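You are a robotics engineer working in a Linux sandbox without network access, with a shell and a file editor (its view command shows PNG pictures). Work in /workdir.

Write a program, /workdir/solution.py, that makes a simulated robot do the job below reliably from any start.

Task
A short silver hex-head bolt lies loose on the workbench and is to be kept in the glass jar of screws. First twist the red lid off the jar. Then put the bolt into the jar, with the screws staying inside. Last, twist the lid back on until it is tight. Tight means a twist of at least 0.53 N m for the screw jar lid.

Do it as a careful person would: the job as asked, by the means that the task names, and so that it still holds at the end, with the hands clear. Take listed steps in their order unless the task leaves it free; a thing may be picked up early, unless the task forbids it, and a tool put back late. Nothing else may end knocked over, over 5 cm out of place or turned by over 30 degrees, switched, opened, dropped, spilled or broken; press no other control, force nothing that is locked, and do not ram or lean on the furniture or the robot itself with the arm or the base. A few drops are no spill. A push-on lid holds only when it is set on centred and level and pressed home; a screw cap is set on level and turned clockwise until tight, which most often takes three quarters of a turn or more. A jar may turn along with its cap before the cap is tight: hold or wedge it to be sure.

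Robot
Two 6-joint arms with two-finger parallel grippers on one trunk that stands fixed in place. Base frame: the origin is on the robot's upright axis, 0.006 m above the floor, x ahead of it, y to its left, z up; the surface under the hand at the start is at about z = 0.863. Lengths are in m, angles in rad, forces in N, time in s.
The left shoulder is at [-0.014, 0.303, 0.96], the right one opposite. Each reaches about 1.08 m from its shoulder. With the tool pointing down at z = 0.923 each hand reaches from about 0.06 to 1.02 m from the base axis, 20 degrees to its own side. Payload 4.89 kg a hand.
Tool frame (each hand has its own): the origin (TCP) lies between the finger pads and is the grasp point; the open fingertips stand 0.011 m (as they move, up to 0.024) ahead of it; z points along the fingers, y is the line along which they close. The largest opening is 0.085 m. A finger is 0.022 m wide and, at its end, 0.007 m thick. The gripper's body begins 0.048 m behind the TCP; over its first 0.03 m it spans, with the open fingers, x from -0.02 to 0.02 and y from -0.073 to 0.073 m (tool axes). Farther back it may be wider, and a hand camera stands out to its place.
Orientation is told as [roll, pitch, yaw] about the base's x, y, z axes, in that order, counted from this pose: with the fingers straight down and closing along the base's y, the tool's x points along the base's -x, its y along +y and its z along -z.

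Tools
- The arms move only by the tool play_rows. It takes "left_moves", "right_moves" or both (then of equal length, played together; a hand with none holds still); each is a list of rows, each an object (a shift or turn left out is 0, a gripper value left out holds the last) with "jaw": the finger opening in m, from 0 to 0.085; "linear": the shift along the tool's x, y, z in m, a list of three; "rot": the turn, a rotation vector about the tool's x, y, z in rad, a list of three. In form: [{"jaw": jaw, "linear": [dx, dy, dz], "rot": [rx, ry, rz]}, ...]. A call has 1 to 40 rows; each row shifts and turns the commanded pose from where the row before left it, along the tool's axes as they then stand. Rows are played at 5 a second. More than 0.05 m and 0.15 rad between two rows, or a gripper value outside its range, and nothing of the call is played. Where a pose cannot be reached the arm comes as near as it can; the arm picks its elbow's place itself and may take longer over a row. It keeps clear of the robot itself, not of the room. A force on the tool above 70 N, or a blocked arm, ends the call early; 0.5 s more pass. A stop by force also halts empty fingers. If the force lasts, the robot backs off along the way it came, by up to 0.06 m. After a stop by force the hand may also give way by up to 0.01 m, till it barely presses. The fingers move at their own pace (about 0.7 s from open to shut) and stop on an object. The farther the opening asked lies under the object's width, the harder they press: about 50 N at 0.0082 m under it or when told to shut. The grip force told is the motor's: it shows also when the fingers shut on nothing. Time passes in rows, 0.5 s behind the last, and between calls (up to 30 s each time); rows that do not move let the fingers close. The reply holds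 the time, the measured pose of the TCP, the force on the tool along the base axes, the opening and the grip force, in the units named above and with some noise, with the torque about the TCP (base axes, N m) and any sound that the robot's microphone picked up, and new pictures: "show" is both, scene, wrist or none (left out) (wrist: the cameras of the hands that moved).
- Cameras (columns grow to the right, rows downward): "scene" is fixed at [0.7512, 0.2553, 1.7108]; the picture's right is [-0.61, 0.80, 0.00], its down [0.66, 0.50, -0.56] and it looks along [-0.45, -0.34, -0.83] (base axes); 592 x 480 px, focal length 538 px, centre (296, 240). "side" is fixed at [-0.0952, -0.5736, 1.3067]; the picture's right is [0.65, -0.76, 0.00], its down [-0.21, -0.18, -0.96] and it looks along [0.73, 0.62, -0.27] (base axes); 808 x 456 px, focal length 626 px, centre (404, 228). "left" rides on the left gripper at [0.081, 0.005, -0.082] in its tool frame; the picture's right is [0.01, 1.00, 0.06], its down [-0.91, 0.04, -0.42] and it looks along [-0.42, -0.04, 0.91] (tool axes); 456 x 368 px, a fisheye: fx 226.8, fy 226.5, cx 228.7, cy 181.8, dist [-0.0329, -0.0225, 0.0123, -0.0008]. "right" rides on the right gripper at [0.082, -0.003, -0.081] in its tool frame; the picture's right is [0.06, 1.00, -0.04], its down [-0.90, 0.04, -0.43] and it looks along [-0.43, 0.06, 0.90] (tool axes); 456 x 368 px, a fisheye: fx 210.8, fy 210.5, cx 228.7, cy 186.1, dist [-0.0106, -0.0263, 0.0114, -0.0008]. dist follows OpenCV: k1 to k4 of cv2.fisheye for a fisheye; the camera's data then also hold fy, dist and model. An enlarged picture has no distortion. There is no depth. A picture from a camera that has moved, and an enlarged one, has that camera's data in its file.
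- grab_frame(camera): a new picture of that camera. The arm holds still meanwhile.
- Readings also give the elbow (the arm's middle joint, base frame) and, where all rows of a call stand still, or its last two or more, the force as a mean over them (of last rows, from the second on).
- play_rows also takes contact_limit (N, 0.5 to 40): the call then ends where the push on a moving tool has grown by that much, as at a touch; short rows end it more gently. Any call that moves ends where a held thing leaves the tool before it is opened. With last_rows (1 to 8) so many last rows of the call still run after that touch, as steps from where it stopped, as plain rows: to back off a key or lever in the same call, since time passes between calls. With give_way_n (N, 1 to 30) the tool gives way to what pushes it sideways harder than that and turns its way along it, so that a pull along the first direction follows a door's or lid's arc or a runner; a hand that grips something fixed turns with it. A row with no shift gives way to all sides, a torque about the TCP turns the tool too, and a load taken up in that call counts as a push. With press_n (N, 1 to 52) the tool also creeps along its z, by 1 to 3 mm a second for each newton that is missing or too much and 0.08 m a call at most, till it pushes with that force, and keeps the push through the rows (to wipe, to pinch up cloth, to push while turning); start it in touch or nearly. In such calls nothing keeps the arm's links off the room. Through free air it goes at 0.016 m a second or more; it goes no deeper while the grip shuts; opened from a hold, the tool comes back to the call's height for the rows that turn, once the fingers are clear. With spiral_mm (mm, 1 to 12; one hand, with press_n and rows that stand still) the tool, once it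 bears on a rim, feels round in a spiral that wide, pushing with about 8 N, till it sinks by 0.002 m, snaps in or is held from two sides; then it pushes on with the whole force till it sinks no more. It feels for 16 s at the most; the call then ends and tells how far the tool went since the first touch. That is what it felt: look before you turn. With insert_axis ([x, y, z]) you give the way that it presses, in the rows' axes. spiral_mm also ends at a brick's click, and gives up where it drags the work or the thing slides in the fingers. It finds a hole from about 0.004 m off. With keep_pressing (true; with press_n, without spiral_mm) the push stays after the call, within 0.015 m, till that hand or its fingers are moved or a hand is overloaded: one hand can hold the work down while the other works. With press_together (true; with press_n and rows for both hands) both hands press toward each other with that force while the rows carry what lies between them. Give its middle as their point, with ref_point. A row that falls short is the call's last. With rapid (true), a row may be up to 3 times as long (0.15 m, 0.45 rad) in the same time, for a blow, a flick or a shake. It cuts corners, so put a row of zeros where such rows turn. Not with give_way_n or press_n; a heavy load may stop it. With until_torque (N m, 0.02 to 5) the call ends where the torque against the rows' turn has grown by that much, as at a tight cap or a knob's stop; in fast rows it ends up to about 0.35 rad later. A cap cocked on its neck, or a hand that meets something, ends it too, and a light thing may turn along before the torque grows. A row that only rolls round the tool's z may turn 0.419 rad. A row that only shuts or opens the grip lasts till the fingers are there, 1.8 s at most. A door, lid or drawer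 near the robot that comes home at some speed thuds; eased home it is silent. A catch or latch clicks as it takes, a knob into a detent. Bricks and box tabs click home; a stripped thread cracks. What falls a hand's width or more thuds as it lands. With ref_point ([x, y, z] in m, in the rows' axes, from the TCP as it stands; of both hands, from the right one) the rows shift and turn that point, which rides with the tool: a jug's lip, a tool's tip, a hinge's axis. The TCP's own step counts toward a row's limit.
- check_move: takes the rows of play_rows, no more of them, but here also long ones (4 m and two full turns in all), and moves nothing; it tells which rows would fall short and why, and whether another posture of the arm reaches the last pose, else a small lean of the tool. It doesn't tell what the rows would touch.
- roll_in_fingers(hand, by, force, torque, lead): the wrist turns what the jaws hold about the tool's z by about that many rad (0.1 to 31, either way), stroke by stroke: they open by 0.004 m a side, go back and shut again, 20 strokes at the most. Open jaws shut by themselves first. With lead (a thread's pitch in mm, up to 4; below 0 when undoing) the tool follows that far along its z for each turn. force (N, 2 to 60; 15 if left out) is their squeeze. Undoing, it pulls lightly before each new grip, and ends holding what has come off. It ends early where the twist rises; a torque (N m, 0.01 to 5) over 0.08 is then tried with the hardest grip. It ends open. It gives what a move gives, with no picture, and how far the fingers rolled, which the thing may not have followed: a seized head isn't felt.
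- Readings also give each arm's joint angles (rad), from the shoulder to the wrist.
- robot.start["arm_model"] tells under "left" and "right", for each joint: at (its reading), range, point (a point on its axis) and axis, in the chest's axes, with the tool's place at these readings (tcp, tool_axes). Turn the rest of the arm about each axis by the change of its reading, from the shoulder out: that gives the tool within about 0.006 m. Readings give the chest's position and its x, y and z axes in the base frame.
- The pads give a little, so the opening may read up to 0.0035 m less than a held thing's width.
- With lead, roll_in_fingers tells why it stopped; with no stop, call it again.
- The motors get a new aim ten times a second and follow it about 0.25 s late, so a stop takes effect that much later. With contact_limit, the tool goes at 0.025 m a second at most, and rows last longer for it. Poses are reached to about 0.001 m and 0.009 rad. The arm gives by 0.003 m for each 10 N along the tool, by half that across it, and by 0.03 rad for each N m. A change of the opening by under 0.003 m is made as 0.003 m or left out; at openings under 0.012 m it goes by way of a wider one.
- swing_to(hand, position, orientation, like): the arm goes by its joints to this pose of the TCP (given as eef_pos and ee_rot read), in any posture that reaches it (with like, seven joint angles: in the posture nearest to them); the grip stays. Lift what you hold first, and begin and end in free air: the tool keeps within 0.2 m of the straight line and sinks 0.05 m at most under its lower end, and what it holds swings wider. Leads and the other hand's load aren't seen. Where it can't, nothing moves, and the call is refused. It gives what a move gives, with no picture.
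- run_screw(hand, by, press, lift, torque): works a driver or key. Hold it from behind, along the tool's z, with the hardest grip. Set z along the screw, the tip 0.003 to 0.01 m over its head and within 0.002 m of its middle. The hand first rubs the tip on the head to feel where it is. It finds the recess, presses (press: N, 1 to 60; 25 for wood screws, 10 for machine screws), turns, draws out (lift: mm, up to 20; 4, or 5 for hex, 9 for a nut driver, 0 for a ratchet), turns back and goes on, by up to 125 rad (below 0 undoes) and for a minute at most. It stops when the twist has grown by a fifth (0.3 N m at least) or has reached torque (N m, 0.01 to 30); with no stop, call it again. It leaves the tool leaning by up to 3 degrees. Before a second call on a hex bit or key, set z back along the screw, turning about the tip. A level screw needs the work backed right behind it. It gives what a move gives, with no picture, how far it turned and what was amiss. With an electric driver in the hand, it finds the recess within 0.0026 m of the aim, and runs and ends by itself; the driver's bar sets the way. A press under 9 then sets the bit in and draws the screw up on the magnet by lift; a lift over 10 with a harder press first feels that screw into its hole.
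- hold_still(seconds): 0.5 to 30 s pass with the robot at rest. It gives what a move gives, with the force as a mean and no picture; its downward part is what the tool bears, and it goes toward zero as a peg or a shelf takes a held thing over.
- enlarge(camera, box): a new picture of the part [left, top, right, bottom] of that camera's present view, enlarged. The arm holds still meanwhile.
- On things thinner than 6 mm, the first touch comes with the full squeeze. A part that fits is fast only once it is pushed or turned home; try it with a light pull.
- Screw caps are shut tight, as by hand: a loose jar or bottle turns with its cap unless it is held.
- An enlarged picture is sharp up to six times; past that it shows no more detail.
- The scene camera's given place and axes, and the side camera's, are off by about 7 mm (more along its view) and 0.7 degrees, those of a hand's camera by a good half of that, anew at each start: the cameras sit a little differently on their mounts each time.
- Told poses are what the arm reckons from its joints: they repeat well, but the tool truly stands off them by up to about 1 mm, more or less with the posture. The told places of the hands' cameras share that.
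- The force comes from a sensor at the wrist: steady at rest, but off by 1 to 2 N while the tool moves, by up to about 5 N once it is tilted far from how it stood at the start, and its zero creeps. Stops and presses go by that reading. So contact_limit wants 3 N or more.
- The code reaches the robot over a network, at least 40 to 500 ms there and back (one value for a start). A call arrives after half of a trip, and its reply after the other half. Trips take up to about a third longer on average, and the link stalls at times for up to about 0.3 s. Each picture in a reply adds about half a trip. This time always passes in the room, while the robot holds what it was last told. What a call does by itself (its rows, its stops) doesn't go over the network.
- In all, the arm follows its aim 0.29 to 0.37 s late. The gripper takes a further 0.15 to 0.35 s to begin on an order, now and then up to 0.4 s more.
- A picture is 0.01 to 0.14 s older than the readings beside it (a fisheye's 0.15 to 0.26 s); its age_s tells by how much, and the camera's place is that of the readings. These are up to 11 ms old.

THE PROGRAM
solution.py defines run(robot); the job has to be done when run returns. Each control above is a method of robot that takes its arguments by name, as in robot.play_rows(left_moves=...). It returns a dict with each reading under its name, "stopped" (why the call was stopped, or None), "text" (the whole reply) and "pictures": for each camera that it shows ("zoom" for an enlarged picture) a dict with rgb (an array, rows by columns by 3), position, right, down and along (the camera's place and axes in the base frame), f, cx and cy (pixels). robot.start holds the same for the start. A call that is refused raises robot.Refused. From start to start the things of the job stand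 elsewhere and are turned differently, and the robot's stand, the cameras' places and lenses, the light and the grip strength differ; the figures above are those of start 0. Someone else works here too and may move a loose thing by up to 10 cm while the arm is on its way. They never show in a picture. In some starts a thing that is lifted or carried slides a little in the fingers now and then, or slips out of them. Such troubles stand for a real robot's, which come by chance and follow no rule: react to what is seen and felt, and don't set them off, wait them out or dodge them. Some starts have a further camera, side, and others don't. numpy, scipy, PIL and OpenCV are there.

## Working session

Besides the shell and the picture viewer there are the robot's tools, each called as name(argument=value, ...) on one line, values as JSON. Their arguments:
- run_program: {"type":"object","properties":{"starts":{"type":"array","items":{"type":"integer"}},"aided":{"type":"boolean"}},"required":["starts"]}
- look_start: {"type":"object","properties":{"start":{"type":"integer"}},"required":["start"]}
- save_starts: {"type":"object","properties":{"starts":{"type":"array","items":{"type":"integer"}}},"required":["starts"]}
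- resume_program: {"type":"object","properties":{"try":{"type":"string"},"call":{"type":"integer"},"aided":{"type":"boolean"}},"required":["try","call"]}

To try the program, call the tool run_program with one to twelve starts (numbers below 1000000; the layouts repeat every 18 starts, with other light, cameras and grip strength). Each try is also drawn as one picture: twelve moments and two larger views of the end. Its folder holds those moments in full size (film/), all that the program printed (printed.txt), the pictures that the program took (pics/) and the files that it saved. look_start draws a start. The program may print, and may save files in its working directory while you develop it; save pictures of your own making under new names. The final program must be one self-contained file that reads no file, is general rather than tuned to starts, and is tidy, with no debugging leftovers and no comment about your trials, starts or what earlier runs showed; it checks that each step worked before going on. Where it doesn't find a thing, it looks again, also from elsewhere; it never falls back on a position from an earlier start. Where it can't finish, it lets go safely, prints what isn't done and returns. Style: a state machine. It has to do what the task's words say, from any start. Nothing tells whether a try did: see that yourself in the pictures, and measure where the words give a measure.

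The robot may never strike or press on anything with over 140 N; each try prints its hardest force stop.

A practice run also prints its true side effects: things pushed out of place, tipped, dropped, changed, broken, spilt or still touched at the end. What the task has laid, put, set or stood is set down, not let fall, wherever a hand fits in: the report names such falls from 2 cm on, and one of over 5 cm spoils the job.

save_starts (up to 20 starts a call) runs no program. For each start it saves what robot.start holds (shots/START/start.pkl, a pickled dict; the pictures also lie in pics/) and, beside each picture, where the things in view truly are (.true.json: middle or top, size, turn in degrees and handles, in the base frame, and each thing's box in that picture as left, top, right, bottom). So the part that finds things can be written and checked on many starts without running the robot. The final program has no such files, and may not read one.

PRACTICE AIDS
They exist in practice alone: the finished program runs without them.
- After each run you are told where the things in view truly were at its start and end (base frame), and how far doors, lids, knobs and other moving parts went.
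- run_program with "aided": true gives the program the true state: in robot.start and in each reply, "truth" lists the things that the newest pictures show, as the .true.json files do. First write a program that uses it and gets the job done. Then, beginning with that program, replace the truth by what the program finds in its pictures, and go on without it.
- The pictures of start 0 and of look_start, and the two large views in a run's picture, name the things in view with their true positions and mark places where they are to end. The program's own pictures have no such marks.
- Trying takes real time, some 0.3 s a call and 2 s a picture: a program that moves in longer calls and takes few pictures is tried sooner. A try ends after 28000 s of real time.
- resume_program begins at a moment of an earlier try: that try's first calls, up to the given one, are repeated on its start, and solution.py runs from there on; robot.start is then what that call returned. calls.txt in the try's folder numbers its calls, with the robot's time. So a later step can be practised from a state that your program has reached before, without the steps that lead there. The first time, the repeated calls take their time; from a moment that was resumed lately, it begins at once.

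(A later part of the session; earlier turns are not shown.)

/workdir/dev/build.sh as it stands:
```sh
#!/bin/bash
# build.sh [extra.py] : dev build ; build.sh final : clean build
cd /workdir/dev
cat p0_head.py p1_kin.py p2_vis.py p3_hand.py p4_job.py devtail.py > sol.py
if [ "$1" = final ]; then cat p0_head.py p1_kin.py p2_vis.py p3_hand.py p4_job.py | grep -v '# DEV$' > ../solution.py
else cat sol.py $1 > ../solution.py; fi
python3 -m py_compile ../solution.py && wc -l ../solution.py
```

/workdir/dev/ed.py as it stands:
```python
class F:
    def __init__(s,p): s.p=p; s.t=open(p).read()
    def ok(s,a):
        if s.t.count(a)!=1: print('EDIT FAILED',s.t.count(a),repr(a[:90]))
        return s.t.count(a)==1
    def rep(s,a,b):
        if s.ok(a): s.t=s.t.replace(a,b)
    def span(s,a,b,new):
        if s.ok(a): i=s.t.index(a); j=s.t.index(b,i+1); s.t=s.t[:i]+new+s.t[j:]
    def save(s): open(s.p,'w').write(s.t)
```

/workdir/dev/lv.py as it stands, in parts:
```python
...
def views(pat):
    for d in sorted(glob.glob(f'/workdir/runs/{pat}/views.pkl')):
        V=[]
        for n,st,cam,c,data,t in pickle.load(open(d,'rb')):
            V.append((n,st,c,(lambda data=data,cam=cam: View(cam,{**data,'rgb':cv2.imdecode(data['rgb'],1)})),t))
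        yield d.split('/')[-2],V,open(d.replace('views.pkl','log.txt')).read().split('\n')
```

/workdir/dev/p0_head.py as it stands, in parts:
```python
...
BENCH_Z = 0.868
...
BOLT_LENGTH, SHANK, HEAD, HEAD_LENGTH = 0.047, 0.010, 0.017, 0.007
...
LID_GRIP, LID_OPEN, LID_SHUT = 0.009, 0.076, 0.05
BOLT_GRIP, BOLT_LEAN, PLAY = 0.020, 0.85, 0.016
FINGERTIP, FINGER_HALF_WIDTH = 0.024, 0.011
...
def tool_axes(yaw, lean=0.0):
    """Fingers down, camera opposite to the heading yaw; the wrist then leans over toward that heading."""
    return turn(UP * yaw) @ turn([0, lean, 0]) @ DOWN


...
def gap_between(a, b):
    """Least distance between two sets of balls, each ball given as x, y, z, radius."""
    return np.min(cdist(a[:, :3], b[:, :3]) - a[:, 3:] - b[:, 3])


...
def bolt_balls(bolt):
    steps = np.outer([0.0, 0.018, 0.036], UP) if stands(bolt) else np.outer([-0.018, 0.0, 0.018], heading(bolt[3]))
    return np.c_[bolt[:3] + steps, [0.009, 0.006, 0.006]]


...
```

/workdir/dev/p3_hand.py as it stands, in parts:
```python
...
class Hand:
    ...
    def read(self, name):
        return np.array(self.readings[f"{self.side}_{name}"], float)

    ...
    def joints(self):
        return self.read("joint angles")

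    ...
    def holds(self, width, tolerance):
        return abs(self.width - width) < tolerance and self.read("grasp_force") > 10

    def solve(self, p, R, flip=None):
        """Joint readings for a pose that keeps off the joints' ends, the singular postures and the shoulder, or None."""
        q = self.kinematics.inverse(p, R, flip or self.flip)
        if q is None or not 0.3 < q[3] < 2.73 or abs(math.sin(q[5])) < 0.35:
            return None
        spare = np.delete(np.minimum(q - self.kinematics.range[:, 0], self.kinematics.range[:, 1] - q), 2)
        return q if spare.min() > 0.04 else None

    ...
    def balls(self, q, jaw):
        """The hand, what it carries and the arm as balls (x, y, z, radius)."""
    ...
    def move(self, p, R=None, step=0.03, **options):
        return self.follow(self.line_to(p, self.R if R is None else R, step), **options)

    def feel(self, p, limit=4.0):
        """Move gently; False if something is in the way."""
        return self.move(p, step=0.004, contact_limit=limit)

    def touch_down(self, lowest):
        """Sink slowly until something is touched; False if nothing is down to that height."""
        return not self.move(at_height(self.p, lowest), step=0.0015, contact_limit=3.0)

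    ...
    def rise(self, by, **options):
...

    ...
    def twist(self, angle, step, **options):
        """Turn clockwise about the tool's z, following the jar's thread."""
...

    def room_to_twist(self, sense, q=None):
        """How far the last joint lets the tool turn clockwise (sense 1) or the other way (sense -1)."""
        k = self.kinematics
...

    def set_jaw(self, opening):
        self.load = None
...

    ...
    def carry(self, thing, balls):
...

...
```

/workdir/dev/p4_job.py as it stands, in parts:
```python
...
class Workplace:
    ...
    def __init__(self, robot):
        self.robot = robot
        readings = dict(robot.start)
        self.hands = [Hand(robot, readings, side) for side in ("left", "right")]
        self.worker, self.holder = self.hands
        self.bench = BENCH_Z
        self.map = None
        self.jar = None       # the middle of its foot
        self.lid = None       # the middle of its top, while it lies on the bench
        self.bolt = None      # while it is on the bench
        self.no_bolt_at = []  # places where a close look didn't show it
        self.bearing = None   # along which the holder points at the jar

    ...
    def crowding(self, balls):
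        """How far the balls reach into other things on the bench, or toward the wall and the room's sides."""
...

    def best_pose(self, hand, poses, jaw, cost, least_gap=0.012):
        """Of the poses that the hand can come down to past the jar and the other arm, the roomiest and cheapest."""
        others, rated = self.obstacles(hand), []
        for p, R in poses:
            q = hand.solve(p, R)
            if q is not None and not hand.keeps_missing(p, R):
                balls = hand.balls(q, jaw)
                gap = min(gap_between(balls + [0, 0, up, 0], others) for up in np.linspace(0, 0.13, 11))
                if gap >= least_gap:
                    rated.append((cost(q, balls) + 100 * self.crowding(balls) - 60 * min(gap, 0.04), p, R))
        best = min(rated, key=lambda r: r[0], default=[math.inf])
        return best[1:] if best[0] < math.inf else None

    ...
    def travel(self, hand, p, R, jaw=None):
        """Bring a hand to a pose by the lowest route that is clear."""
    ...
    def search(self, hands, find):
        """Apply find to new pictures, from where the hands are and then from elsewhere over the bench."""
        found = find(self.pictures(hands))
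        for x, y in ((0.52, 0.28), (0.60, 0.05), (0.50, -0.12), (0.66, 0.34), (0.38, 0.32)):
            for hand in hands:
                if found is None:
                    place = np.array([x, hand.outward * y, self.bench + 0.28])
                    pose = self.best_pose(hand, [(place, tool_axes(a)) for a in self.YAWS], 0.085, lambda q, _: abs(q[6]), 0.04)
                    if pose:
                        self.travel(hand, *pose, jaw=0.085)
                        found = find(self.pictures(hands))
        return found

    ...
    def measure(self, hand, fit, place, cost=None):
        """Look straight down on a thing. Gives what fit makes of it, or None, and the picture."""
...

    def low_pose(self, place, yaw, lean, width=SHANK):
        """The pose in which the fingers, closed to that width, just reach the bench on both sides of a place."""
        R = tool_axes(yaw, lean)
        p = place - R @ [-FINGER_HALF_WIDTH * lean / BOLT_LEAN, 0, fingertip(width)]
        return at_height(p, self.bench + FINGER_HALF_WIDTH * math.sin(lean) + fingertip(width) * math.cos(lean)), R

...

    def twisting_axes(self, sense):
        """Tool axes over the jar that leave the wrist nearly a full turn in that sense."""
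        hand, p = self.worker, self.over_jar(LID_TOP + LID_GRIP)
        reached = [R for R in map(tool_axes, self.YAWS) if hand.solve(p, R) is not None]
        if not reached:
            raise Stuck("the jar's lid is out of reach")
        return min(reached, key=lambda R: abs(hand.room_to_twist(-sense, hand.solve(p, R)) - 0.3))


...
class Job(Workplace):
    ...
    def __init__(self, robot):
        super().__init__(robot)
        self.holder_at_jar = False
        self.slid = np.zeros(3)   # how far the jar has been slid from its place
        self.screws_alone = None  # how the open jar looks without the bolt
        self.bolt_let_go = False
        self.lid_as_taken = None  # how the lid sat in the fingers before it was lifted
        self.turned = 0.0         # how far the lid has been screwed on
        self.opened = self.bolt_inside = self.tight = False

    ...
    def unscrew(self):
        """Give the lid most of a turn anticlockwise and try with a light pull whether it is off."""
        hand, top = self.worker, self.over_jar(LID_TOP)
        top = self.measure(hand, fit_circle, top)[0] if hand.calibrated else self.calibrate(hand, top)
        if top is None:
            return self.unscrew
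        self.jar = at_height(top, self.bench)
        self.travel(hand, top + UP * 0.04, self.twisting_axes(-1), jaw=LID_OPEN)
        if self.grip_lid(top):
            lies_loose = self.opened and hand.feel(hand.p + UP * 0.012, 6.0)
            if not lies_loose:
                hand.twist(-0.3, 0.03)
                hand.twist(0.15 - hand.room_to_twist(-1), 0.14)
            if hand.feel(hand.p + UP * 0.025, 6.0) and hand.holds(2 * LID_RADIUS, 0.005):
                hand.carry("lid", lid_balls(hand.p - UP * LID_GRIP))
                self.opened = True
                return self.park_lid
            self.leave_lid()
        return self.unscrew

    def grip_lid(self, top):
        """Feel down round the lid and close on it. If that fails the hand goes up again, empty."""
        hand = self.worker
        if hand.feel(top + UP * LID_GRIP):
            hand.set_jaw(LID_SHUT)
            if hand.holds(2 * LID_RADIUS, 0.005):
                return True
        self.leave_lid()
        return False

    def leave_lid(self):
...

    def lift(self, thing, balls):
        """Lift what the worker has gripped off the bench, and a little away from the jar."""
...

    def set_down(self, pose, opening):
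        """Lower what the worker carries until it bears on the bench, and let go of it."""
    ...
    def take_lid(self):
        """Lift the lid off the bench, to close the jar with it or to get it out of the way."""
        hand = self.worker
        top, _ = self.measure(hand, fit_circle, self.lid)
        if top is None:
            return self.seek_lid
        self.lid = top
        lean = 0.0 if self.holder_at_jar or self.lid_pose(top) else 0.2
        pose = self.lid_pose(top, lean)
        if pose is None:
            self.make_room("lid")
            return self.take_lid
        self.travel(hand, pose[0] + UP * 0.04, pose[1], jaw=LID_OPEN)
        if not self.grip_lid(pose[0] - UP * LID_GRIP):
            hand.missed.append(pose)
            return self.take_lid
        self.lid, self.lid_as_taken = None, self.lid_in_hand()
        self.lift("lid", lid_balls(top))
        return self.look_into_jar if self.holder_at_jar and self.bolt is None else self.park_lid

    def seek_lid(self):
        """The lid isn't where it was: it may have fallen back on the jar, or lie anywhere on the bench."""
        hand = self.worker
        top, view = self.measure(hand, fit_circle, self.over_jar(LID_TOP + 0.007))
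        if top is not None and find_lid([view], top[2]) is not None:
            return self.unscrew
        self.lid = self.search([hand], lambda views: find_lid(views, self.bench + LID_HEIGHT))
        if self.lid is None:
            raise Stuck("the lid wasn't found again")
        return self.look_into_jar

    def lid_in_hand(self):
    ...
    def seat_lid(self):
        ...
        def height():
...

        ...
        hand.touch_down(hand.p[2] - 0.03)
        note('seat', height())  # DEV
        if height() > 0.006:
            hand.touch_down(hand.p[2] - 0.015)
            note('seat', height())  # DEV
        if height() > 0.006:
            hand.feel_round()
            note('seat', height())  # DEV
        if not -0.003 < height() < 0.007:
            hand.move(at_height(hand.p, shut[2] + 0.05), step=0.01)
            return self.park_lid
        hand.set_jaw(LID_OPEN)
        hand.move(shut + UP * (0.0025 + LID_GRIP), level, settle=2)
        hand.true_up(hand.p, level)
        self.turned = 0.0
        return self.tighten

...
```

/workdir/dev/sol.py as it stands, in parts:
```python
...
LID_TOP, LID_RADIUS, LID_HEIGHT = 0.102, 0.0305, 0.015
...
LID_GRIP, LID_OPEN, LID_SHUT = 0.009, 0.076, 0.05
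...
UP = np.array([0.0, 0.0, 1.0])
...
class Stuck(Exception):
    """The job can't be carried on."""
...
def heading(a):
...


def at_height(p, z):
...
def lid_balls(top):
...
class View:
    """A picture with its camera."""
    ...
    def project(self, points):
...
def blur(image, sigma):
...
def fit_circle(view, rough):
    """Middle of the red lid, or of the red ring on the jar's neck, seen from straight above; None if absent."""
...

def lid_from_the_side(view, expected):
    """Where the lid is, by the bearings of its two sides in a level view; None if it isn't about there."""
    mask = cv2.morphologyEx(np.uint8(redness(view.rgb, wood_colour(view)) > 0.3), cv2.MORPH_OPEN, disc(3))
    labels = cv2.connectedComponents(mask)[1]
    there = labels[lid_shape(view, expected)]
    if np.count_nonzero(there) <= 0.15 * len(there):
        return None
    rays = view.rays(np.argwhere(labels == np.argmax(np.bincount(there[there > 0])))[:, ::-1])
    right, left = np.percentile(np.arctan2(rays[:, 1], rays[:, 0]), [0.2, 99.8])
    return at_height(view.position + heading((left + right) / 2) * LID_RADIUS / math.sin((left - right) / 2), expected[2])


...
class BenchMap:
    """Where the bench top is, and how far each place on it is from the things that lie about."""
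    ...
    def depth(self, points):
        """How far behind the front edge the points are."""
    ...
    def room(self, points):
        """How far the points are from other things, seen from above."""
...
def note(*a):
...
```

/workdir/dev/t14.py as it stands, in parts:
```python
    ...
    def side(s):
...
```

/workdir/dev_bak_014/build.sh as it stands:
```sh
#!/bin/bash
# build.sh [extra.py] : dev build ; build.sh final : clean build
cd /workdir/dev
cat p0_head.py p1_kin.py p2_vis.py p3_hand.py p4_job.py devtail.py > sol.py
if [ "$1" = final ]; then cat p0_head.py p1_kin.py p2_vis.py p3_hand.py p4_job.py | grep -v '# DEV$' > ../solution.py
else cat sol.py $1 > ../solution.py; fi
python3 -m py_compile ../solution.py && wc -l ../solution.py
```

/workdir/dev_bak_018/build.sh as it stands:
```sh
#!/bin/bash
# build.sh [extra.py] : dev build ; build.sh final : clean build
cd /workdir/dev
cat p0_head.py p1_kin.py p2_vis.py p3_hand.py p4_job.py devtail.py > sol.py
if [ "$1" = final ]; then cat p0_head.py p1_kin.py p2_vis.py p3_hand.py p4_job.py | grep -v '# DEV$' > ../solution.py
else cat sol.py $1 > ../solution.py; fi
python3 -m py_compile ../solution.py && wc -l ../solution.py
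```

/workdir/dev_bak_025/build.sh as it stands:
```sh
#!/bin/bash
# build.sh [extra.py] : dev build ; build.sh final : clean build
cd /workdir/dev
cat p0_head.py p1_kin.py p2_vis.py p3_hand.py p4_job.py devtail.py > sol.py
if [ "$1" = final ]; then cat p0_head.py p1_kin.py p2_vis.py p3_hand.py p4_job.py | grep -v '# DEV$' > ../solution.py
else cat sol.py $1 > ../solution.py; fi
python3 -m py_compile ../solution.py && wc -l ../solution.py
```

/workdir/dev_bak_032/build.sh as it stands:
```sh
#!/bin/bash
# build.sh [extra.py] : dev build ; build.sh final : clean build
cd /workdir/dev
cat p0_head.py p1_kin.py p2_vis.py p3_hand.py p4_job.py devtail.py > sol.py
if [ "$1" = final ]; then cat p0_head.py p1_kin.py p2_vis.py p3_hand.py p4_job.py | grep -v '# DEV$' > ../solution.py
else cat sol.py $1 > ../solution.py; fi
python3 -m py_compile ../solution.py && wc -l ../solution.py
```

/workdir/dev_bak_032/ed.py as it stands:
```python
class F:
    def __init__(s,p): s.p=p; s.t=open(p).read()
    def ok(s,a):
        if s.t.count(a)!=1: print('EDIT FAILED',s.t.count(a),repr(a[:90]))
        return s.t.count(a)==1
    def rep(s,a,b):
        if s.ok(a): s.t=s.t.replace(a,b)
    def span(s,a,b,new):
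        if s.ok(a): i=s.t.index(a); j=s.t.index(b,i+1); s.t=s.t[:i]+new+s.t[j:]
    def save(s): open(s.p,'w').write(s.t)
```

```bash
cd /workdir && python3 - <<'E'
import glob,re
import numpy as np
out=[]
for f in sorted(glob.glob('runs/0[123]*/log.txt')):
    L=open(f).read().split('STATE ')
    k=0
    for s in L:
        if s.startswith('unscrew'):
            m=re.search(r' n10 .*? g([\d.]+) f\[([^]]*)\] tz([-\d.]+)',s); 
            if m and int(f[5:8])>=14: out.append((f[5:-8],k,float(m[1]),float(m[3])))
            elif k: print('no twist',f,k)
            k+=1
print(len(out)); print(np.percentile([o[3] for o in out if o[1]==0],[0,2,10,50,90,100]), np.percentile([o[2] for o in out if o[1]==0],[0,2,10,50,90,100]))
print([o for o in out if o[1]>0])
E
cd dev; cat > e10.py <<'E'

class dev_job(Job):
    def __init__(self, robot):
        pics = {s: robot.grab_frame(camera=s)['pictures'][s] for s in ('left', 'right')}
        robot.start = {**robot.start, 'pictures': pics}
        super().__init__(robot)
    def run(self):
        h = self.worker
        print('pull', h.feel(h.p + UP * 0.012, 6.0), h.read('force'))
        for k in range(3):
            h.touch_down(0.98); h.set_jaw(LID_OPEN); h.move(at_height(h.p, 0.9872)); h.set_jaw(LID_SHUT)
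            if k == 1: h.twist(0.25, 0.03)
            if k == 2: h.feel(h.p + UP * 0.002, 6.0)
            for _ in range(2):
                print(k, h.twist(-0.3, 0.03, until_torque=0.4), h.read('ft_torque'), h.read('force'), h.joints[6])
                if abs(h.read('ft_torque')[2]) > 0.3: break
            print('pull', h.feel(h.p + UP * 0.012, 6.0), h.read('force'), h.read('ft_torque'))
E
./build.sh e10.py
```

```text
93
[-0.66   -0.6524 -0.33   -0.08   -0.01    0.01  ] [0.00e+00 7.60e-02 3.50e+01 5.82e+01 8.03e+01 8.80e+01]
[('014_start27', 1, 72.4, -2.63), ('014_start27', 2, 79.9, -0.02), ('037_start1', 1, 50.0, -2.2), ('037_start1', 2, 57.7, -0.04)]
1595 ../solution.py
```

resume_program(try="037_start1", call=53, aided=true)

```text
start 1: the program ran to its end; ended at 162 s after 26 calls; force stops 0; side effects: screw jar is still touched; screw jar/cap is still touched; picture: runs/038_start1/film.png
truly, at the start (base frame, m): screw jar middle [0.42, -0.247, 0.925], turned 34.0 degrees; short hex bolt middle [0.459, 0.03, 0.884], turned 51.0 degrees; screw jar lid middle [0.42, -0.247, 0.97], turned 34.0 degrees; cordless screwdriver bit middle [0.663, -0.482, 1.041], turned to -0.0 degrees (shut 0.0, open 360.0); cork sanding block middle [0.546, -0.4, 0.892], turned 5.0 degrees; wooden smoothing plane middle [0.588, -0.605, 0.931], turned 90.0 degrees; pine block middle [0.595, -0.304, 0.896], turned -11.0 degrees; cordless drill bit middle [0.621, -0.751, 1.041], turned to 0.0 degrees (shut 0.0, open 360.0); beech block middle [0.611, -0.125, 0.896], turned -1.0 degrees; oak block middle [0.603, -0.215, 0.896], turned -3.0 degrees
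truly, at the end (base frame, m): screw jar middle [0.42, -0.246, 0.925], turned 37.0 degrees; short hex bolt middle [0.459, 0.03, 0.884], turned 51.0 degrees; screw jar lid middle [0.42, -0.246, 0.987], turned 59.0 degrees; pine block middle [0.595, -0.304, 0.896], turned -11.0 degrees; oak block middle [0.603, -0.215, 0.896], turned -3.0 degrees; cork sanding block middle [0.546, -0.4, 0.892], turned 5.0 degrees; beech block middle [0.611, -0.125, 0.896], turned -1.0 degrees; cordless screwdriver bit middle [0.663, -0.482, 1.041], turned to -0.0 degrees (shut 0.0, open 360.0); joiner mallet middle [0.764, -0.047, 0.904], turned 170.0 degrees; wooden smoothing plane middle [0.588, -0.605, 0.931], turned 90.0 degrees; cabinet rasp middle [0.766, -0.411, 0.889], turned -3.0 degrees; wide bench chisel middle [0.818, -0.223, 0.889], turned -3.0 degrees; narrow bench chisel middle [0.809, -0.324, 0.889], turned -8.0 degrees
truly, parts that move: cordless screwdriver bit turns from 0 (shut) to 360 (open) degrees: -0 at the start, -0 to -0 on the way, -0 at the end; cordless drill bit turns from 0 (shut) to 360 (open) degrees: 0 at the start, 0 to 0 on the way, 0 at the end; cordless screwdriver trigger slides from 0 (shut) to 8 (open) mm: -0 at the start, -0 to -0 on the way, -0 at the end
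pull False [ 0.6 -1.1  0. ]
0 False [0.04 0.07 0.06] [-0.7 -0.5  0.4] -2.712
0 False [ 0.1   0.01 -0.08] [-0.4  0.   0. ] -2.688
pull False [ 0.3 -0.3  0. ] [0.05 0.06 0.  ]
1 True [ 0.05  0.06 -0.01] [ 0.3 -0.3  0. ] -2.634
1 True [0.06 0.03 0.  ] [ 0.2 -0.5 -0.3] -2.335
pull True [ 0.2  0.  -0.5] [0.01 0.03 0.  ]
2 True [ 0.02 -0.02  0.01] [-0.3  0.  -0.2] -2.033
2 True [0.04 0.03 0.  ] [ 0.  -0.2  0. ] -1.737
pull True [ 0.  -0.2 -0.6] [0.03 0.01 0.  ]
```

```bash
cd /workdir/dev && cat > edit.py <<'E'
from ed import F
f=F('p4_job.py')
f.span('''        self.travel(hand, top + UP * 0.04, self.twisting_axes(-1), jaw=LID_OPEN)''','''    def grip_lid(self, top):''',
'''        self.travel(hand, top + UP * 0.04, self.twisting_axes(-1, 0.7 if self.loosened else 0.3), jaw=LID_OPEN)
        idle = hand.read("ft_torque")[2]
        if not self.grip_lid(top):
            return self.seek_lid if self.loosened else self.unscrew
        if self.loosened:
            if self.pull_lid():
                return self.park_lid
            # A lid that has dropped back on the neck binds at the thread's start until it is turned in a little.
            hand.move(top + UP * LID_GRIP)
            hand.twist(0.45, 0.03, until_torque=0.3)
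        hand.twist(-0.3, 0.03)
        self.loosened = True
        if abs(hand.read("ft_torque")[2] - idle) > 1.2:
            hand.twist(0.3, 0.03)
        else:
            hand.twist(0.15 - hand.room_to_twist(-1), 0.14, until_torque=0.6)
            if self.pull_lid():
                return self.park_lid
        self.leave_lid()
        return self.unscrew

    def pull_lid(self):
        """Pull lightly at the gripped lid; True if it comes off the jar."""
        hand = self.worker
        hand.carry("lid", lid_balls(hand.p - UP * LID_GRIP))
        off = hand.feel(hand.p + UP * 0.025, 6.0)
        self.opened |= off
        return off

''')
f.rep('''    def twisting_axes(self, sense):
        """Tool axes over the jar that leave the wrist nearly a full turn in that sense."""''','''    def twisting_axes(self, sense, spare=0.3):
        """Tool axes over the jar that leave the wrist nearly a full turn in that sense, and spare the other way."""''')
f.rep('''hand.solve(p, R)) - 0.3))''','''hand.solve(p, R)) - spare))''')
f.rep('''        self.opened = self.bolt_inside''','''        self.loosened = self.opened = self.bolt_inside''')
f.rep('''            raise Stuck("the lid wasn't found again")
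''','''            raise Stuck("the lid wasn't found again")
        self.opened = True
''')
f.rep('''        if not -0.003 < height() < 0.007:
            hand.move(at_height(hand.p, shut[2] + 0.05), step=0.01)
            return self.park_lid''','''        if not -0.003 < height() < 0.007 and hand.feel(at_height(hand.p, shut[2] + 0.05), 6.0):
            return self.park_lid''')
f.save()
E
python3 edit.py; cat keys.py | cut -c1-300; cat plan.py faults.py
```

```text
_KEYS = {(0.3835, 0.0574, 1.2629, 0.7512, 0.2553, 1.7108): 0, (0.3879, -0.0061, 1.245, 0.7501, 0.0355, 1.7181): 1, (0.3511, 0.1647, 1.2888, 0.5954, 0.5763, 1.6337): 2, (0.5186, 0.3596, 1.2285, 0.753, -0.4855, 1.4637): 3, (0.3506, 0.168, 1.2813, 0.8457, 0.5438, 1.9674): 4, (0.4939, 0.3384, 1.2353, 0.
PLAN = {
 20: {'drop_park_lid': 0.3},
 21: {'drop_insert_bolt': 0.6},
 23: {'drop_insert_bolt': 0.8, 'miss_relay_bolt': (0.0, 0.013)},
 24: {'drop_seat_lid': 0.9},
 26: {'drop_insert_bolt': 0.7},
 27: {'drop_insert_bolt': 0.5},
 28: {'drop_seat_lid': 0.5},
 29: {'drop_insert_bolt': 0.95},
 31: {'drop_insert_bolt': 0.75},
 32: {'drop_relay_bolt': 0.5, 'drop_insert_bolt': 0.45},
 33: {'drop_seat_lid': 0.3, 'drop_insert_bolt': 0.65},
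 48: {'drop_insert_bolt': 0.85},
}

class dev_job(Job):
    """Practice only: puts the program's beliefs off, or lets go of its load, once."""
    def __init__(self, robot):
        super().__init__(robot)
        d = robot.start
        s = _KEYS.get(tuple(d['left_eef_pos']) + tuple(round(float(x), 4) for x in d['pictures']['scene']['position']))
        self.todo = dict(PLAN.get(s, {}))
    def once(self, k):
        v = self.todo.pop(k, None)
        if v is not None: note('!FAULT', k, v)
        return v
    def measure_jar(self):
        v = self.once('jar1')
        if v: self.jar[:2] += v
        return super().measure_jar()
    def hold_jar(self):
        v = self.once('jar2')
        if v: self.jar[:2] += v
        return super().hold_jar()
    def locate_bolt(self):
        v = self.once('bolt1')
        if v: self.bolt[:2] += v
        return super().locate_bolt()
    def pinch_bolt(self, pose, width):
        v = self.once('miss_' + _R[0].state)
        if v: pose = (pose[0] + pose[1] @ [v[0], v[1], 0] * [1, 1, 0], pose[1])
        return super().pinch_bolt(pose, width)
    def take_lid(self):
        v = self.once('lid1')
        if v: self.lid[:2] += v
        return super().take_lid()
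    def lid_pose(self, top, *a, **k):
        if _R[0].state == 'take_lid':
            v = self.once('lid2')
            if v: top[:2] += v
        return super().lid_pose(top, *a, **k)
    def travel(self, hand, p, R, jaw=None):
        v = hand.load and self.once('drop_' + _R[0].state)
        if v:
            plain = hand.follow
            def follow(poses, jaw=None, settle=0, **o):
                del hand.follow
                k = int(len(poses) * v)
                plain(poses[:max(k, 1)])
                return plain(poses[max(k, 1):], jaw=hand.width + 0.008, settle=2)
            hand.follow = follow
        return super().travel(hand, p, R, jaw)
```

```bash
cd /workdir && grep -E "STATE|FAULT|^bench|^bearing|calibrated" runs/024_start24/log.txt | sed -E 's/ bolt\[[^]]*\][^ ]* / /' | cut -c1-150 | head -32; python3 - <<'E'
import pickle
V=pickle.load(open('/workdir/runs/024_start24/views.pkl','rb'))
print([(n,st) for n,st,cam,c,d,t in V if c=='zoom' and st=='take_lid'][:8])
E
```

```text
STATE survey  #0 t=0  jar[0.587, 0.004, 0.925]y162t0  lid[0.587, 0.004, 0.97]y162t0
STATE measure_jar  #5 t=4.5  jar[0.587, 0.004, 0.925]y162t0  lid[0.587, 0.004, 0.97]y162t0
calibrated [0.587  0.004  0.0029 0.0039] [ 0.0001 -0.0001 -0.0001  0.      0.0001  0.0001]
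bench 0.8756
STATE hold_jar  #18 t=28.6  jar[0.587, 0.004, 0.925]y162t0  lid[0.587, 0.004, 0.97]y162t0
bearing 0.4000 [ 0.545  0.007  0.     1.951  0.335 -1.716  0.009]
STATE unscrew  #28 t=50.4  jar[0.587, 0.004, 0.925]y162t0  lid[0.587, 0.004, 0.97]y162t0
calibrated [ 0.5877  0.004   0.0039 -0.0005] [ 0.0001  0.0001  0.     -0.0001 -0.0001  0.    ]
STATE park_lid  #44 t=92.2  jar[0.587, 0.003, 0.925]y161t0  lid[0.587, 0.003, 0.998]y121t0
STATE look_into_jar  #49 t=108.9  jar[0.587, 0.004, 0.925]y161t0  lid[0.486, 0.112, 0.883]y-69t0
STATE locate_bolt  #53 t=114.6  jar[0.587, 0.004, 0.925]y161t0  lid[0.486, 0.112, 0.883]y-69t0
STATE relay_bolt  #57 t=119.0  jar[0.587, 0.004, 0.925]y161t0  lid[0.486, 0.112, 0.883]y-69t0
STATE locate_bolt  #69 t=147.6  jar[0.587, 0.004, 0.925]y161t0  lid[0.486, 0.112, 0.883]y-69t0
STATE take_bolt  #73 t=154.9  jar[0.587, 0.004, 0.925]y161t0  lid[0.486, 0.112, 0.883]y-69t0
STATE insert_bolt  #79 t=168.8  jar[0.587, 0.003, 0.925]y161t0  lid[0.486, 0.112, 0.883]y-69t0
STATE look_into_jar  #91 t=192.2  jar[0.587, 0.004, 0.925]y161t0  lid[0.486, 0.112, 0.883]y-69t0
STATE take_lid  #94 t=195.2  jar[0.587, 0.004, 0.925]y161t0  lid[0.486, 0.112, 0.883]y-69t0
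STATE seat_lid  #103 t=209.7  jar[0.587, 0.004, 0.925]y161t0  lid[0.484, 0.115, 0.908]y-68t0
!FAULT drop_seat_lid 0.9000
STATE recover  #105 t=217.2  jar[0.587, 0.004, 0.925]y161t0  lid[0.529, 0.06, 0.884]y-46t180
STATE seek_lid  #107 t=222.0  jar[0.587, 0.004, 0.925]y161t0  lid[0.529, 0.06, 0.884]y-46t180
STATE look_into_jar  #112 t=223.8  jar[0.587, 0.004, 0.925]y161t0  lid[0.529, 0.06, 0.884]y-46t180
STATE take_lid  #115 t=228.0  jar[0.587, 0.004, 0.925]y161t0  lid[0.529, 0.06, 0.884]y-46t180
STATE take_lid  #128 t=252.0  jar[0.587, 0.004, 0.925]y161t0  lid[0.529, 0.06, 0.884]y-46t180
STATE park_lid  #137 t=265.7  jar[0.587, 0.004, 0.925]y161t0  lid[0.527, 0.063, 0.908]y-46t180
STATE look_into_jar  #141 t=278.2  jar[0.587, 0.004, 0.925]y161t0  lid[0.487, 0.079, 0.883]y64t180
STATE hold_jar  #144 t=280.7  jar[0.587, 0.004, 0.925]y161t0  lid[0.487, 0.079, 0.883]y64t180
bearing 0.4000 [ 0.548  0.009  0.     1.951  0.342 -1.719  0.01 ]
STATE look_into_jar  #151 t=304.0  jar[0.588, 0.004, 0.925]y161t0  lid[0.487, 0.079, 0.883]y64t180
STATE take_lid  #154 t=307.4  jar[0.587, 0.004, 0.925]y161t0  lid[0.487, 0.079, 0.883]y64t180
STATE seat_lid  #163 t=322.4  jar[0.587, 0.004, 0.925]y161t0  lid[0.484, 0.082, 0.908]y64t180
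STATE park_lid  #172 t=355.9  jar[0.587, 0.004, 0.925]y161t0  lid[0.589, 0.01, 1.006]y-101t180
[(97, 'take_lid'), (102, 'take_lid'), (118, 'take_lid'), (131, 'take_lid'), (136, 'take_lid'), (157, 'take_lid'), (162, 'take_lid'), (184, 'take_lid')]
```

```bash
cd /workdir && python3 pv.py 4 230 24:24:97,102,157,162
```

```text
(no output)
```

View /workdir/pics/m.png

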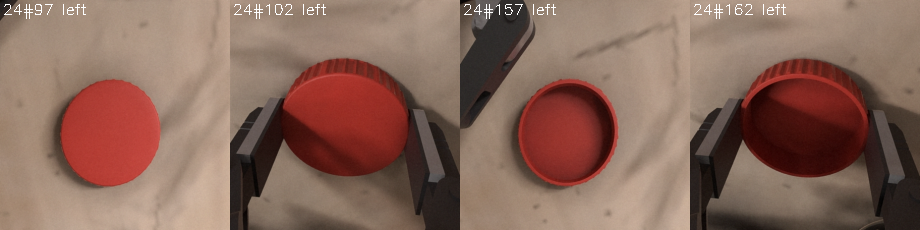

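```bash
cd /workdir/dev && cat > edit.py <<'E'
from ed import F
f=F('p2_vis.py')
f.rep('''def lid_from_the_side(view, expected):''','''def lid_is_upturned(view, top):
    """Seen from straight above, the open side of the lid shows a dark ring inside a light rim."""
    spokes = np.array([heading(a) for a in np.arange(60) * math.pi / 30])
    pixels = view.project(top + spokes[:, None] * LID_RADIUS * np.linspace(0.7, 1.05, 36)[:, None])
    light = map_coordinates(np.log(blur(view.rgb[..., 0], 0.7) + 12), [pixels[..., 1], pixels[..., 0]], order=1, mode="nearest").mean(0)
    note('rim', np.max(light - np.minimum.accumulate(light)))  # DEV
    return np.max(light - np.minimum.accumulate(light)) > 0.2


def lid_from_the_side(view, expected):''')
f.save()
E
python3 edit.py; ./build.sh; cat > t18.py <<'E'
import pickle,glob,sol
from sol import *
from multiprocessing import Pool
cv2.setNumThreads(1)
def one(f):
    out=[]
    for n,st,cam,c,d,t in pickle.load(open(f,'rb')):
        if c=='zoom' and st=='take_lid' and 'screw jar lid' in t:
            L=t['screw jar lid']; top=np.array(L['centre'])+UP*.0075
            if d['position'][2]-top[2]<.15: continue
            v=View(cam,{**d,'rgb':cv2.imdecode(d['rgb'],1)}); top=fit_circle(v,top)
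            if top is None: continue
            spokes = np.array([heading(a) for a in np.arange(60) * math.pi / 30])
            pixels = v.project(top + spokes[:, None] * LID_RADIUS * np.linspace(0.7, 1.05, 36)[:, None])
            r=blur(v.rgb,.7); res=[]
            for im in (r[...,0],np.maximum(r[...,0]-r[...,1],0)):
                light = map_coordinates(np.log(im + 12), [pixels[..., 1], pixels[..., 0]], order=1, mode="nearest").mean(0)
                res.append(np.max(light - np.minimum.accumulate(light)))
            out.append((L['tilt'],*res))
    return out
with Pool() as P: O=np.array(sum(P.map(one,glob.glob('/workdir/runs/0[123]*/views.pkl')),[]))
for m in (O[:,0]<10,O[:,0]>170): print(m.sum(),np.percentile(O[m,1:],[0,50,95,100],axis=0).T)
E
python3 t18.py
```

```text
1603 ../solution.py
105 [[0.     0.0223 0.0647 0.0766]
 [0.     0.0029 0.0207 0.0244]]
11 [[0.4938 0.6491 0.6749 0.6754]
 [0.4023 0.5607 0.5806 0.583 ]]
```

```bash
cd /workdir/dev && cat > edit.py <<'E'
from ed import F
f=F('p0_head.py')
f.rep('''BOLT_GRIP, BOLT_LEAN, PLAY =''','''TAKING_LEAN, LEAVING_LEAN = 1.15, -0.9
BOLT_GRIP, BOLT_LEAN, PLAY =''')
f.save()
f=F('p4_job.py')
f.rep('''        self.bolt = None      # while it is on the bench
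''','''        self.upturned = False  # whether the lid's open side is up
        self.bolt = None      # while it is on the bench
''')
f.rep('''    def low_pose(self, place, yaw, lean, width=SHANK):''','''    def turning_poses(self, top):
        """The worker's poses for taking the upturned lid and for leaving it tipped over at the same place, or None."""
        def cost(q, balls):
            clear = self.crowding(balls) == 0 and (self.bolt is None or gap_between(balls, bolt_balls(self.bolt)) > 0.01)
            return abs(q[6]) / 3 if clear else math.inf

        poses = []
        for lean, height in ((TAKING_LEAN, 0.021), (LEAVING_LEAN, 0.035)):
            choices = [(at_height(top + 0.007 * np.sign(lean) * heading(a), self.bench + height), tool_axes(a, lean)) for a in self.YAWS]
            poses.append(self.best_pose(self.worker, choices, LID_OPEN, cost))
        return poses if all(poses) and self.map.depth(top) > 0.07 else None

    def low_pose(self, place, yaw, lean, width=SHANK):''')
f.rep('''            if pose:
                return pose
        raise Stuck("there is no free place to set things down")''','''            if pose and (not self.upturned or self.turning_poses(place)):
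                return pose
        raise Stuck("there is no free place to set things down")''')
f.rep('''        top, _ = self.measure(hand, fit_circle, self.lid)
        if top is None:
            return self.seek_lid
        self.lid = top
''','''        top, view = self.measure(hand, fit_circle, self.lid)
        if top is None:
            return self.seek_lid
        self.lid, self.upturned = top, lid_is_upturned(view, top)
        if self.upturned and self.turning_poses(top):
            return self.turn_lid_over
''')
f.rep('''        return self.look_into_jar if self.holder_at_jar and self.bolt is None else self.park_lid

''','''        return self.look_into_jar if self.holder_at_jar and self.bolt is None and not self.upturned else self.park_lid

    def turn_lid_over(self):
        """Take the lid at a steep lean and set it down at the opposite one, so that it tips onto its open side."""
        hand, top = self.worker, self.lid
        (p, R), leaving = self.turning_poses(top)
        self.travel(hand, p + UP * 0.04, R, jaw=LID_OPEN)
        if not self.grip_lid(p - UP * LID_GRIP):
            hand.missed.append((p, R))
            return self.take_lid
        self.lid = None
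        self.lift("lid", lid_balls(top))
        self.set_down(leaving, LID_OPEN)
        self.lid, self.upturned = top, False
        return self.look_into_jar

''')
f.save()
E
python3 edit.py; cat > e10.py <<'E'

class dev_job(Job):
    def __init__(self, robot):
        pics = {s: robot.grab_frame(camera=s)['pictures'][s] for s in ('left', 'right')}
        robot.start = {**robot.start, 'pictures': pics}
        super().__init__(robot)
        self.bench, self.bearing, self.holder_at_jar, self.holder.flip = 0.8756, 0.4, True, -1
        self.jar = np.array([0.5877, 0.004, self.bench]); self.worker.camera_error = np.array([0.0039, -0.0005, 0]); self.worker.calibrated = True
        self.loosened = self.opened = self.bolt_inside = True
        V = pickle.load(open('/workdir/runs/024_start24/views.pkl', 'rb'))
        mk = lambda v: View(v[2], {**v[4], 'rgb': cv2.imdecode(v[4]['rgb'], 1)})
        b = V[0][5]['short hex bolt']['centre']
        self.map = BenchMap([mk(v) for v in V[:3]], BENCH_Z, self.jar, np.array(b))
        self.screws_alone = 0
        globals()['bolt_was_added'] = lambda *a: True
    def survey(self):
        return self.seek_lid
E
./build.sh e10.py
```

```text
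1650 ../solution.py
```

resume_program(try="024_start24", call=107, aided=true)

```text
start 24: the program ran to its end; ended at 579 s after 182 calls; force stops 0; side effects: none; picture: runs/039_start24/film.png
truly, at the start (base frame, m): screw jar middle [0.587, 0.004, 0.925], turned 162.0 degrees; short hex bolt middle [0.617, 0.187, 0.884], turned 169.0 degrees; copper nail middle [0.662, 0.34, 0.938], slid to 0.0 (shut 0.0, open 0.021); steel nail middle [0.716, 0.295, 0.938], slid to 0.0 (shut 0.0, open 0.021); screw jar lid middle [0.587, 0.004, 0.97], turned 162.0 degrees; nailing block middle [0.689, 0.318, 0.901], turned 140.0 degrees
truly, at the end (base frame, m): screw jar middle [0.586, 0.003, 0.925], turned 159.0 degrees; short hex bolt middle [0.58, 0.008, 0.905], turned 117.0 degrees; screw jar lid middle [0.586, 0.003, 0.97], turned -36.0 degrees; beech block middle [0.684, -0.127, 0.896], turned -10.0 degrees; joiner mallet middle [0.751, -0.036, 0.991], turned -9.0 degrees; oak block middle [0.654, -0.216, 0.896], turned -2.0 degrees; cross-pein hammer middle [0.828, 0.097, 0.888], turned 179.0 degrees; pine block middle [0.647, -0.306, 0.896], turned -10.0 degrees; copper nail middle [0.662, 0.34, 0.938], slid to 0.0 (shut 0.0, open 0.021); steel nail middle [0.716, 0.295, 0.938], slid to 0.0 (shut 0.0, open 0.021); nailing block middle [0.689, 0.318, 0.901], turned 140.0 degrees; joiner bench bit drawer middle [0.585, -0.084, 0.69], slid to 0.0 (shut 0.0, open 0.336)
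truly, parts that move: copper nail slides from 0 (shut) to 21 (open) mm: 0 at the start, 0 to 0 on the way, 0 at the end; steel nail slides from 0 (shut) to 21 (open) mm: 0 at the start, 0 to 0 on the way, 0 at the end; joiner bench bit drawer slides from 0 (shut) to 336 (open) mm: 0 at the start, 0 to 0 on the way, 0 at the end; cordless screwdriver bit turns from 0 (shut) to 360 (open) degrees: -0 at the start, -0 to -0 on the way, -0 at the end; small wedge drawer slides from 0 (shut) to 115 (open) mm: 0 at the start, 0 to 0 on the way, 0 at the end; walnut peg slides from 0 (shut) to 21 (open) mm: 0 at the start, 0 to 0 on the way, 0 at the end; small knob drawer slides from 0 (shut) to 115 (open) mm: 0 at the start, 0 to 0 on the way, 0 at the end; small jig knob drawer slides from 0 (shut) to 115 (open) mm: 0 at the start, 0 to 0 on the way, 0 at the end
Done: the bolt is in the jar and the lid is tight.
```

```bash
cd /workdir && grep STATE runs/039_start24/log.txt | awk '{printf "%s ", $2}'; echo; ./lg 39 24 v | sed -n '/STATE turn_lid/,/STATE look/p' | sed -E 's/ bolt\[[^]]*\][^ ]* / /; s/J\[[^]]*\][^ ]* //' | cut -c1-200 | head -40
```

```text
survey seek_lid look_into_jar take_lid take_lid turn_lid_over take_lid turn_lid_over take_lid turn_lid_over take_lid turn_lid_over take_lid turn_lid_over look_into_jar hold_jar look_into_jar take_lid take_lid park_lid look_into_jar hold_jar look_into_jar take_lid look_into_jar seat_lid tighten finish end 
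STATE turn_lid_over  #35 t=269.6 
  .36 274.9 l n19 [.5244,.065,.9367] q6 2.948 w.0759 g.0 f[-1.0,-.3,-2.5] tz.1  
  .37 278.6 l n11 [.5122,.0658,.9094] q6 2.95 w.0759 g.2 f[-1.0,-.3,-2.8] tz.11 stopped in row 11 (left hand): the arm was blocked (forearm on something outside); the commanded pose is now t 
  !EXTRA #37 {'the left forearm leant on something,up to 59 N': '','hardest press of base,trunk or arm so far': '58 N','stops so far': 1} stopped in row 11 (left hand): the arm was blocked (forearm on
  .38 280.0 l n3 [.5123,.0659,.9092] q6 2.95 w.0759 g.1 f[-1.0,-.3,-2.8] tz.09  
  !EXTRA #38 {'hardest press of base,trunk or arm so far': '58 N','stops so far': 1} None
  .39 281.4 l n3 [.5124,.0658,.9493] q6 2.95 w.0759 g.1 f[-1.2,-.4,-3.1] tz.14  
  !EXTRA #39 {'hardest press of base,trunk or arm so far': '58 N','stops so far': 1} None
STATE take_lid  #39 t=281.4 
  .40 284.4 l n11 [.4724,.115,1.0109] q6 2.819 w.0759 g.0 f[-.2,-.7,.3] tz.0  
  !EXTRA #40 {'hardest press of base,trunk or arm so far': '58 N','stops so far': 1} None
measured fit_circle [.5301 .0602 .8906]
rim .6053
STATE turn_lid_over  #42 t=284.4 
  .43 288.2 l n11 [.525,.065,.9367] q6 2.946 w.0759 g.1 f[-.9,-.2,-3.0] tz.09  
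  !EXTRA #43 {'hardest press of base,trunk or arm so far': '58 N','stops so far': 1} None
  .44 291.9 l n11 [.5126,.0652,.9088] q6 2.951 w.0759 g.0 f[-1.0,-.3,-2.7] tz.12 stopped in row 11 (left hand): the arm was blocked; the commanded pose is now the measured one 
  !EXTRA #44 {'the left forearm leant on something,up to 63 N': '','hardest press of base,trunk or arm so far': '58 N','stops so far': 2} stopped in row 11 (left hand): the arm was blocked; the comman
  .45 293.2 l n3 [.5126,.0652,.9088] q6 2.95 w.0759 g.0 f[-1.0,-.4,-2.8] tz.13  
  !EXTRA #45 {'hardest press of base,trunk or arm so far': '58 N','stops so far': 2} None
  .46 294.6 l n3 [.5128,.0656,.9492] q6 2.95 w.0759 g.0 f[-.8,-.5,-2.9] tz.11  
  !EXTRA #46 {'hardest press of base,trunk or arm so far': '58 N','stops so far': 2} None
STATE take_lid  #46 t=294.6 
  .47 297.7 l n11 [.4725,.1158,1.0107] q6 2.815 w.0759 g.0 f[.1,-.7,.6] tz.0  
  !EXTRA #47 {'hardest press of base,trunk or arm so far': '58 N','stops so far': 2} None
measured fit_circle [.5299 .0601 .8906]
rim .6074
STATE turn_lid_over  #49 t=297.7 
  .50 301.4 l n11 [.5262,.0665,.9369] q6 2.606 w.0759 g.1 f[-1.3,-.3,-2.5] tz.17  
  !EXTRA #50 {'hardest press of base,trunk or arm so far': '58 N','stops so far': 2} None
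  .51 304.7 l n11 [.5197,.0674,.9258] q6 2.606 w.0759 g.0 f[-1.1,-.7,-2.5] tz.12 stopped in row 9 (left hand): the arm was blocked (forearm on something outside); the commanded pose is now th 
  !EXTRA #51 {'the left forearm leant on something,up to 74 N': '','hardest press of base,trunk or arm so far': '73 N','stops so far': 3} stopped in row 9 (left hand): the arm was blocked (forearm on 
  .52 306.1 l n3 [.5199,.0675,.9255] q6 2.606 w.0759 g.0 f[-.9,-.7,-2.5] tz.12  
  !EXTRA #52 {'hardest press of base,trunk or arm so far': '73 N','stops so far': 3} None
  .53 307.4 l n3 [.5201,.0675,.9658] q6 2.606 w.0759 g.1 f[-1.5,-.4,-2.5] tz.18  
  !EXTRA #53 {'hardest press of base,trunk or arm so far': '73 N','stops so far': 3} None
STATE take_lid  #53 t=307.4 
  .54 310.7 l n12 [.4827,.1243,1.0111] q6 2.615 w.0759 g.0 f[.0,-.8,.1] tz.01  
  !EXTRA #54 {'hardest press of base,trunk or arm so far': '73 N','stops so far': 3} None
measured fit_circle [.5301 .0604 .8906]
```

```bash
cd /workdir/dev && cat > edit.py <<'E'
from ed import F
f=F('p0_head.py')
f.rep('''TAKING_LEAN, LEAVING_LEAN = 1.15, -0.9
''','')
f.save()
f=F('p4_job.py')
f.span('''    def turning_poses(self, top):''','''    def low_pose(''','''    def turning_poses(self, top):
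        """The worker's poses for taking and leaving the lid in two quarter turns where it lies; None if there is no room."""
        def cost(q, balls):
            off_bolt = self.bolt is None or gap_between(balls, bolt_balls(self.bolt)) > 0.01
            return 0.0 if off_bolt and abs(q[6]) < 2.7 and self.crowding(balls) == 0 else math.inf

        for yaw in self.YAWS if self.map.depth(top) > 0.07 else []:
            poses = [(at_height(top + aside * heading(yaw), self.bench + height), tool_axes(yaw, np.sign(aside) * math.pi / 4))
                     for aside, height in ((0.005, 0.022), (-0.0145, 0.0355), (0.0145, 0.0355), (-0.005, 0.022))]
            if all(self.best_pose(self.worker, [pose], LID_OPEN, cost) for pose in poses):
                return poses
        return None

''')
f.span('''    def turn_lid_over(self):''','''    def seek_lid(''','''    def turn_lid_over(self):
        """Stand the upturned lid on its edge, take it afresh from the other side and lay it down open side first."""
        hand, top = self.worker, self.lid
        poses = self.turning_poses(top)
        self.travel(hand, poses[0][0] + UP * 0.04, poses[0][1], jaw=LID_OPEN)
        hand.missed.append(poses[0])
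        for grip, release in (poses[:2], poses[2:]) if hand.feel(poses[0][0]) else ():
            hand.move(*grip, settle=1)
            hand.set_jaw(LID_SHUT)
            if not hand.holds(2 * LID_RADIUS, 0.005):
                break
            hand.carry("lid", lid_balls(top))
            hand.rise(0.03)
            hand.move(release[0] + UP * 0.025, release[1], settle=1)
            hand.touch_down(release[0][2] - 0.005)
            hand.set_jaw(LID_OPEN)
        self.leave_lid()
        return self.look_into_jar

''')
f.rep('''                if gap >= least_gap:
''','''                bulky = balls[balls[:, 3] > 0.04]
                if gap >= least_gap and np.min(bulky[:, 2] - bulky[:, 3]) > self.bench + 0.02:
''')
f.rep('''"""Of the poses that the hand can come down to past the jar and the other arm, the roomiest and cheapest."""''',
'''"""Of the poses that keep the arm off the bench, the jar and the other arm as it comes down, the roomiest and cheapest."""''')
f.save()
E
python3 edit.py; ./build.sh e10.py
```

```text
1656 ../solution.py
```

resume_program(try="024_start24", call=107, aided=true)

```text
start 24: the program ran to its end; ended at 242 s after 12 calls; force stops 0; side effects: none; picture: runs/040_start24/film.png
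truly, at the start (base frame, m): screw jar middle [0.587, 0.004, 0.925], turned 162.0 degrees; short hex bolt middle [0.617, 0.187, 0.884], turned 169.0 degrees; copper nail middle [0.662, 0.34, 0.938], slid to 0.0 (shut 0.0, open 0.021); steel nail middle [0.716, 0.295, 0.938], slid to 0.0 (shut 0.0, open 0.021); screw jar lid middle [0.587, 0.004, 0.97], turned 162.0 degrees; nailing block middle [0.689, 0.318, 0.901], turned 140.0 degrees
truly, at the end (base frame, m): 
truly, parts that move: copper nail slides from 0 (shut) to 21 (open) mm: 0 at the start, 0 to 0 on the way, 0 at the end; steel nail slides from 0 (shut) to 21 (open) mm: 0 at the start, 0 to 0 on the way, 0 at the end
Stopped because the left hand can't get its camera over the place. Not done: tightening the lid.
```

```bash
cd /workdir/dev && cat > edit.py <<'E'
from ed import F
f=F('p4_job.py')
f.rep('''                bulky = balls[balls[:, 3] > 0.04]
                if gap >= least_gap and np.min(bulky[:, 2] - bulky[:, 3]) > self.bench + 0.02:
''','''                if gap >= least_gap:
''')
f.rep('''"""Of the poses that keep the arm off the bench, the jar and the other arm as it comes down, the roomiest and cheapest."""''',
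'''"""Of the poses that the hand can come down to past the jar and the other arm, the roomiest and cheapest."""''')
f.save()
E
python3 edit.py; ./build.sh e10.py
```

```text
1655 ../solution.py
```

resume_program(try="024_start24", call=107, aided=true)

```text
start 24: the program ran to its end; ended at 543 s after 174 calls; force stops 0; side effects: none; picture: runs/041_start24/film.png
truly, at the start (base frame, m): screw jar middle [0.587, 0.004, 0.925], turned 162.0 degrees; short hex bolt middle [0.617, 0.187, 0.884], turned 169.0 degrees; copper nail middle [0.662, 0.34, 0.938], slid to 0.0 (shut 0.0, open 0.021); steel nail middle [0.716, 0.295, 0.938], slid to 0.0 (shut 0.0, open 0.021); screw jar lid middle [0.587, 0.004, 0.97], turned 162.0 degrees; nailing block middle [0.689, 0.318, 0.901], turned 140.0 degrees
truly, at the end (base frame, m): screw jar middle [0.582, 0.001, 0.925], turned 156.0 degrees; short hex bolt middle [0.576, 0.007, 0.91], turned 112.0 degrees; screw jar lid middle [0.582, 0.001, 0.97], turned -70.0 degrees; beech block middle [0.684, -0.127, 0.896], turned -10.0 degrees; joiner mallet middle [0.751, -0.036, 0.991], turned -9.0 degrees; oak block middle [0.654, -0.216, 0.896], turned -2.0 degrees; cross-pein hammer middle [0.828, 0.097, 0.888], turned 179.0 degrees; pine block middle [0.647, -0.306, 0.896], turned -10.0 degrees; copper nail middle [0.662, 0.34, 0.938], slid to 0.0 (shut 0.0, open 0.021); steel nail middle [0.716, 0.295, 0.938], slid to 0.0 (shut 0.0, open 0.021); nailing block middle [0.689, 0.318, 0.901], turned 140.0 degrees; joiner bench bit drawer middle [0.585, -0.084, 0.69], slid to 0.0 (shut 0.0, open 0.336)
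truly, parts that move: copper nail slides from 0 (shut) to 21 (open) mm: 0 at the start, 0 to 0 on the way, 0 at the end; steel nail slides from 0 (shut) to 21 (open) mm: 0 at the start, 0 to 0 on the way, 0 at the end; joiner bench bit drawer slides from 0 (shut) to 336 (open) mm: 0 at the start, 0 to 0 on the way, 0 at the end; walnut peg slides from 0 (shut) to 21 (open) mm: 0 at the start, 0 to 0 on the way, 0 at the end; cordless screwdriver bit turns from 0 (shut) to 360 (open) degrees: -0 at the start, -0 to -0 on the way, -0 at the end; zinc hinge screw head turns from 0 (shut) to 2880 (open) degrees: 0 at the start, 0 to 0 on the way, 0 at the end; small wedge drawer slides from 0 (shut) to 115 (open) mm: 0 at the start, 0 to 0 on the way, 0 at the end
Done: the bolt is in the jar and the lid is tight.
```

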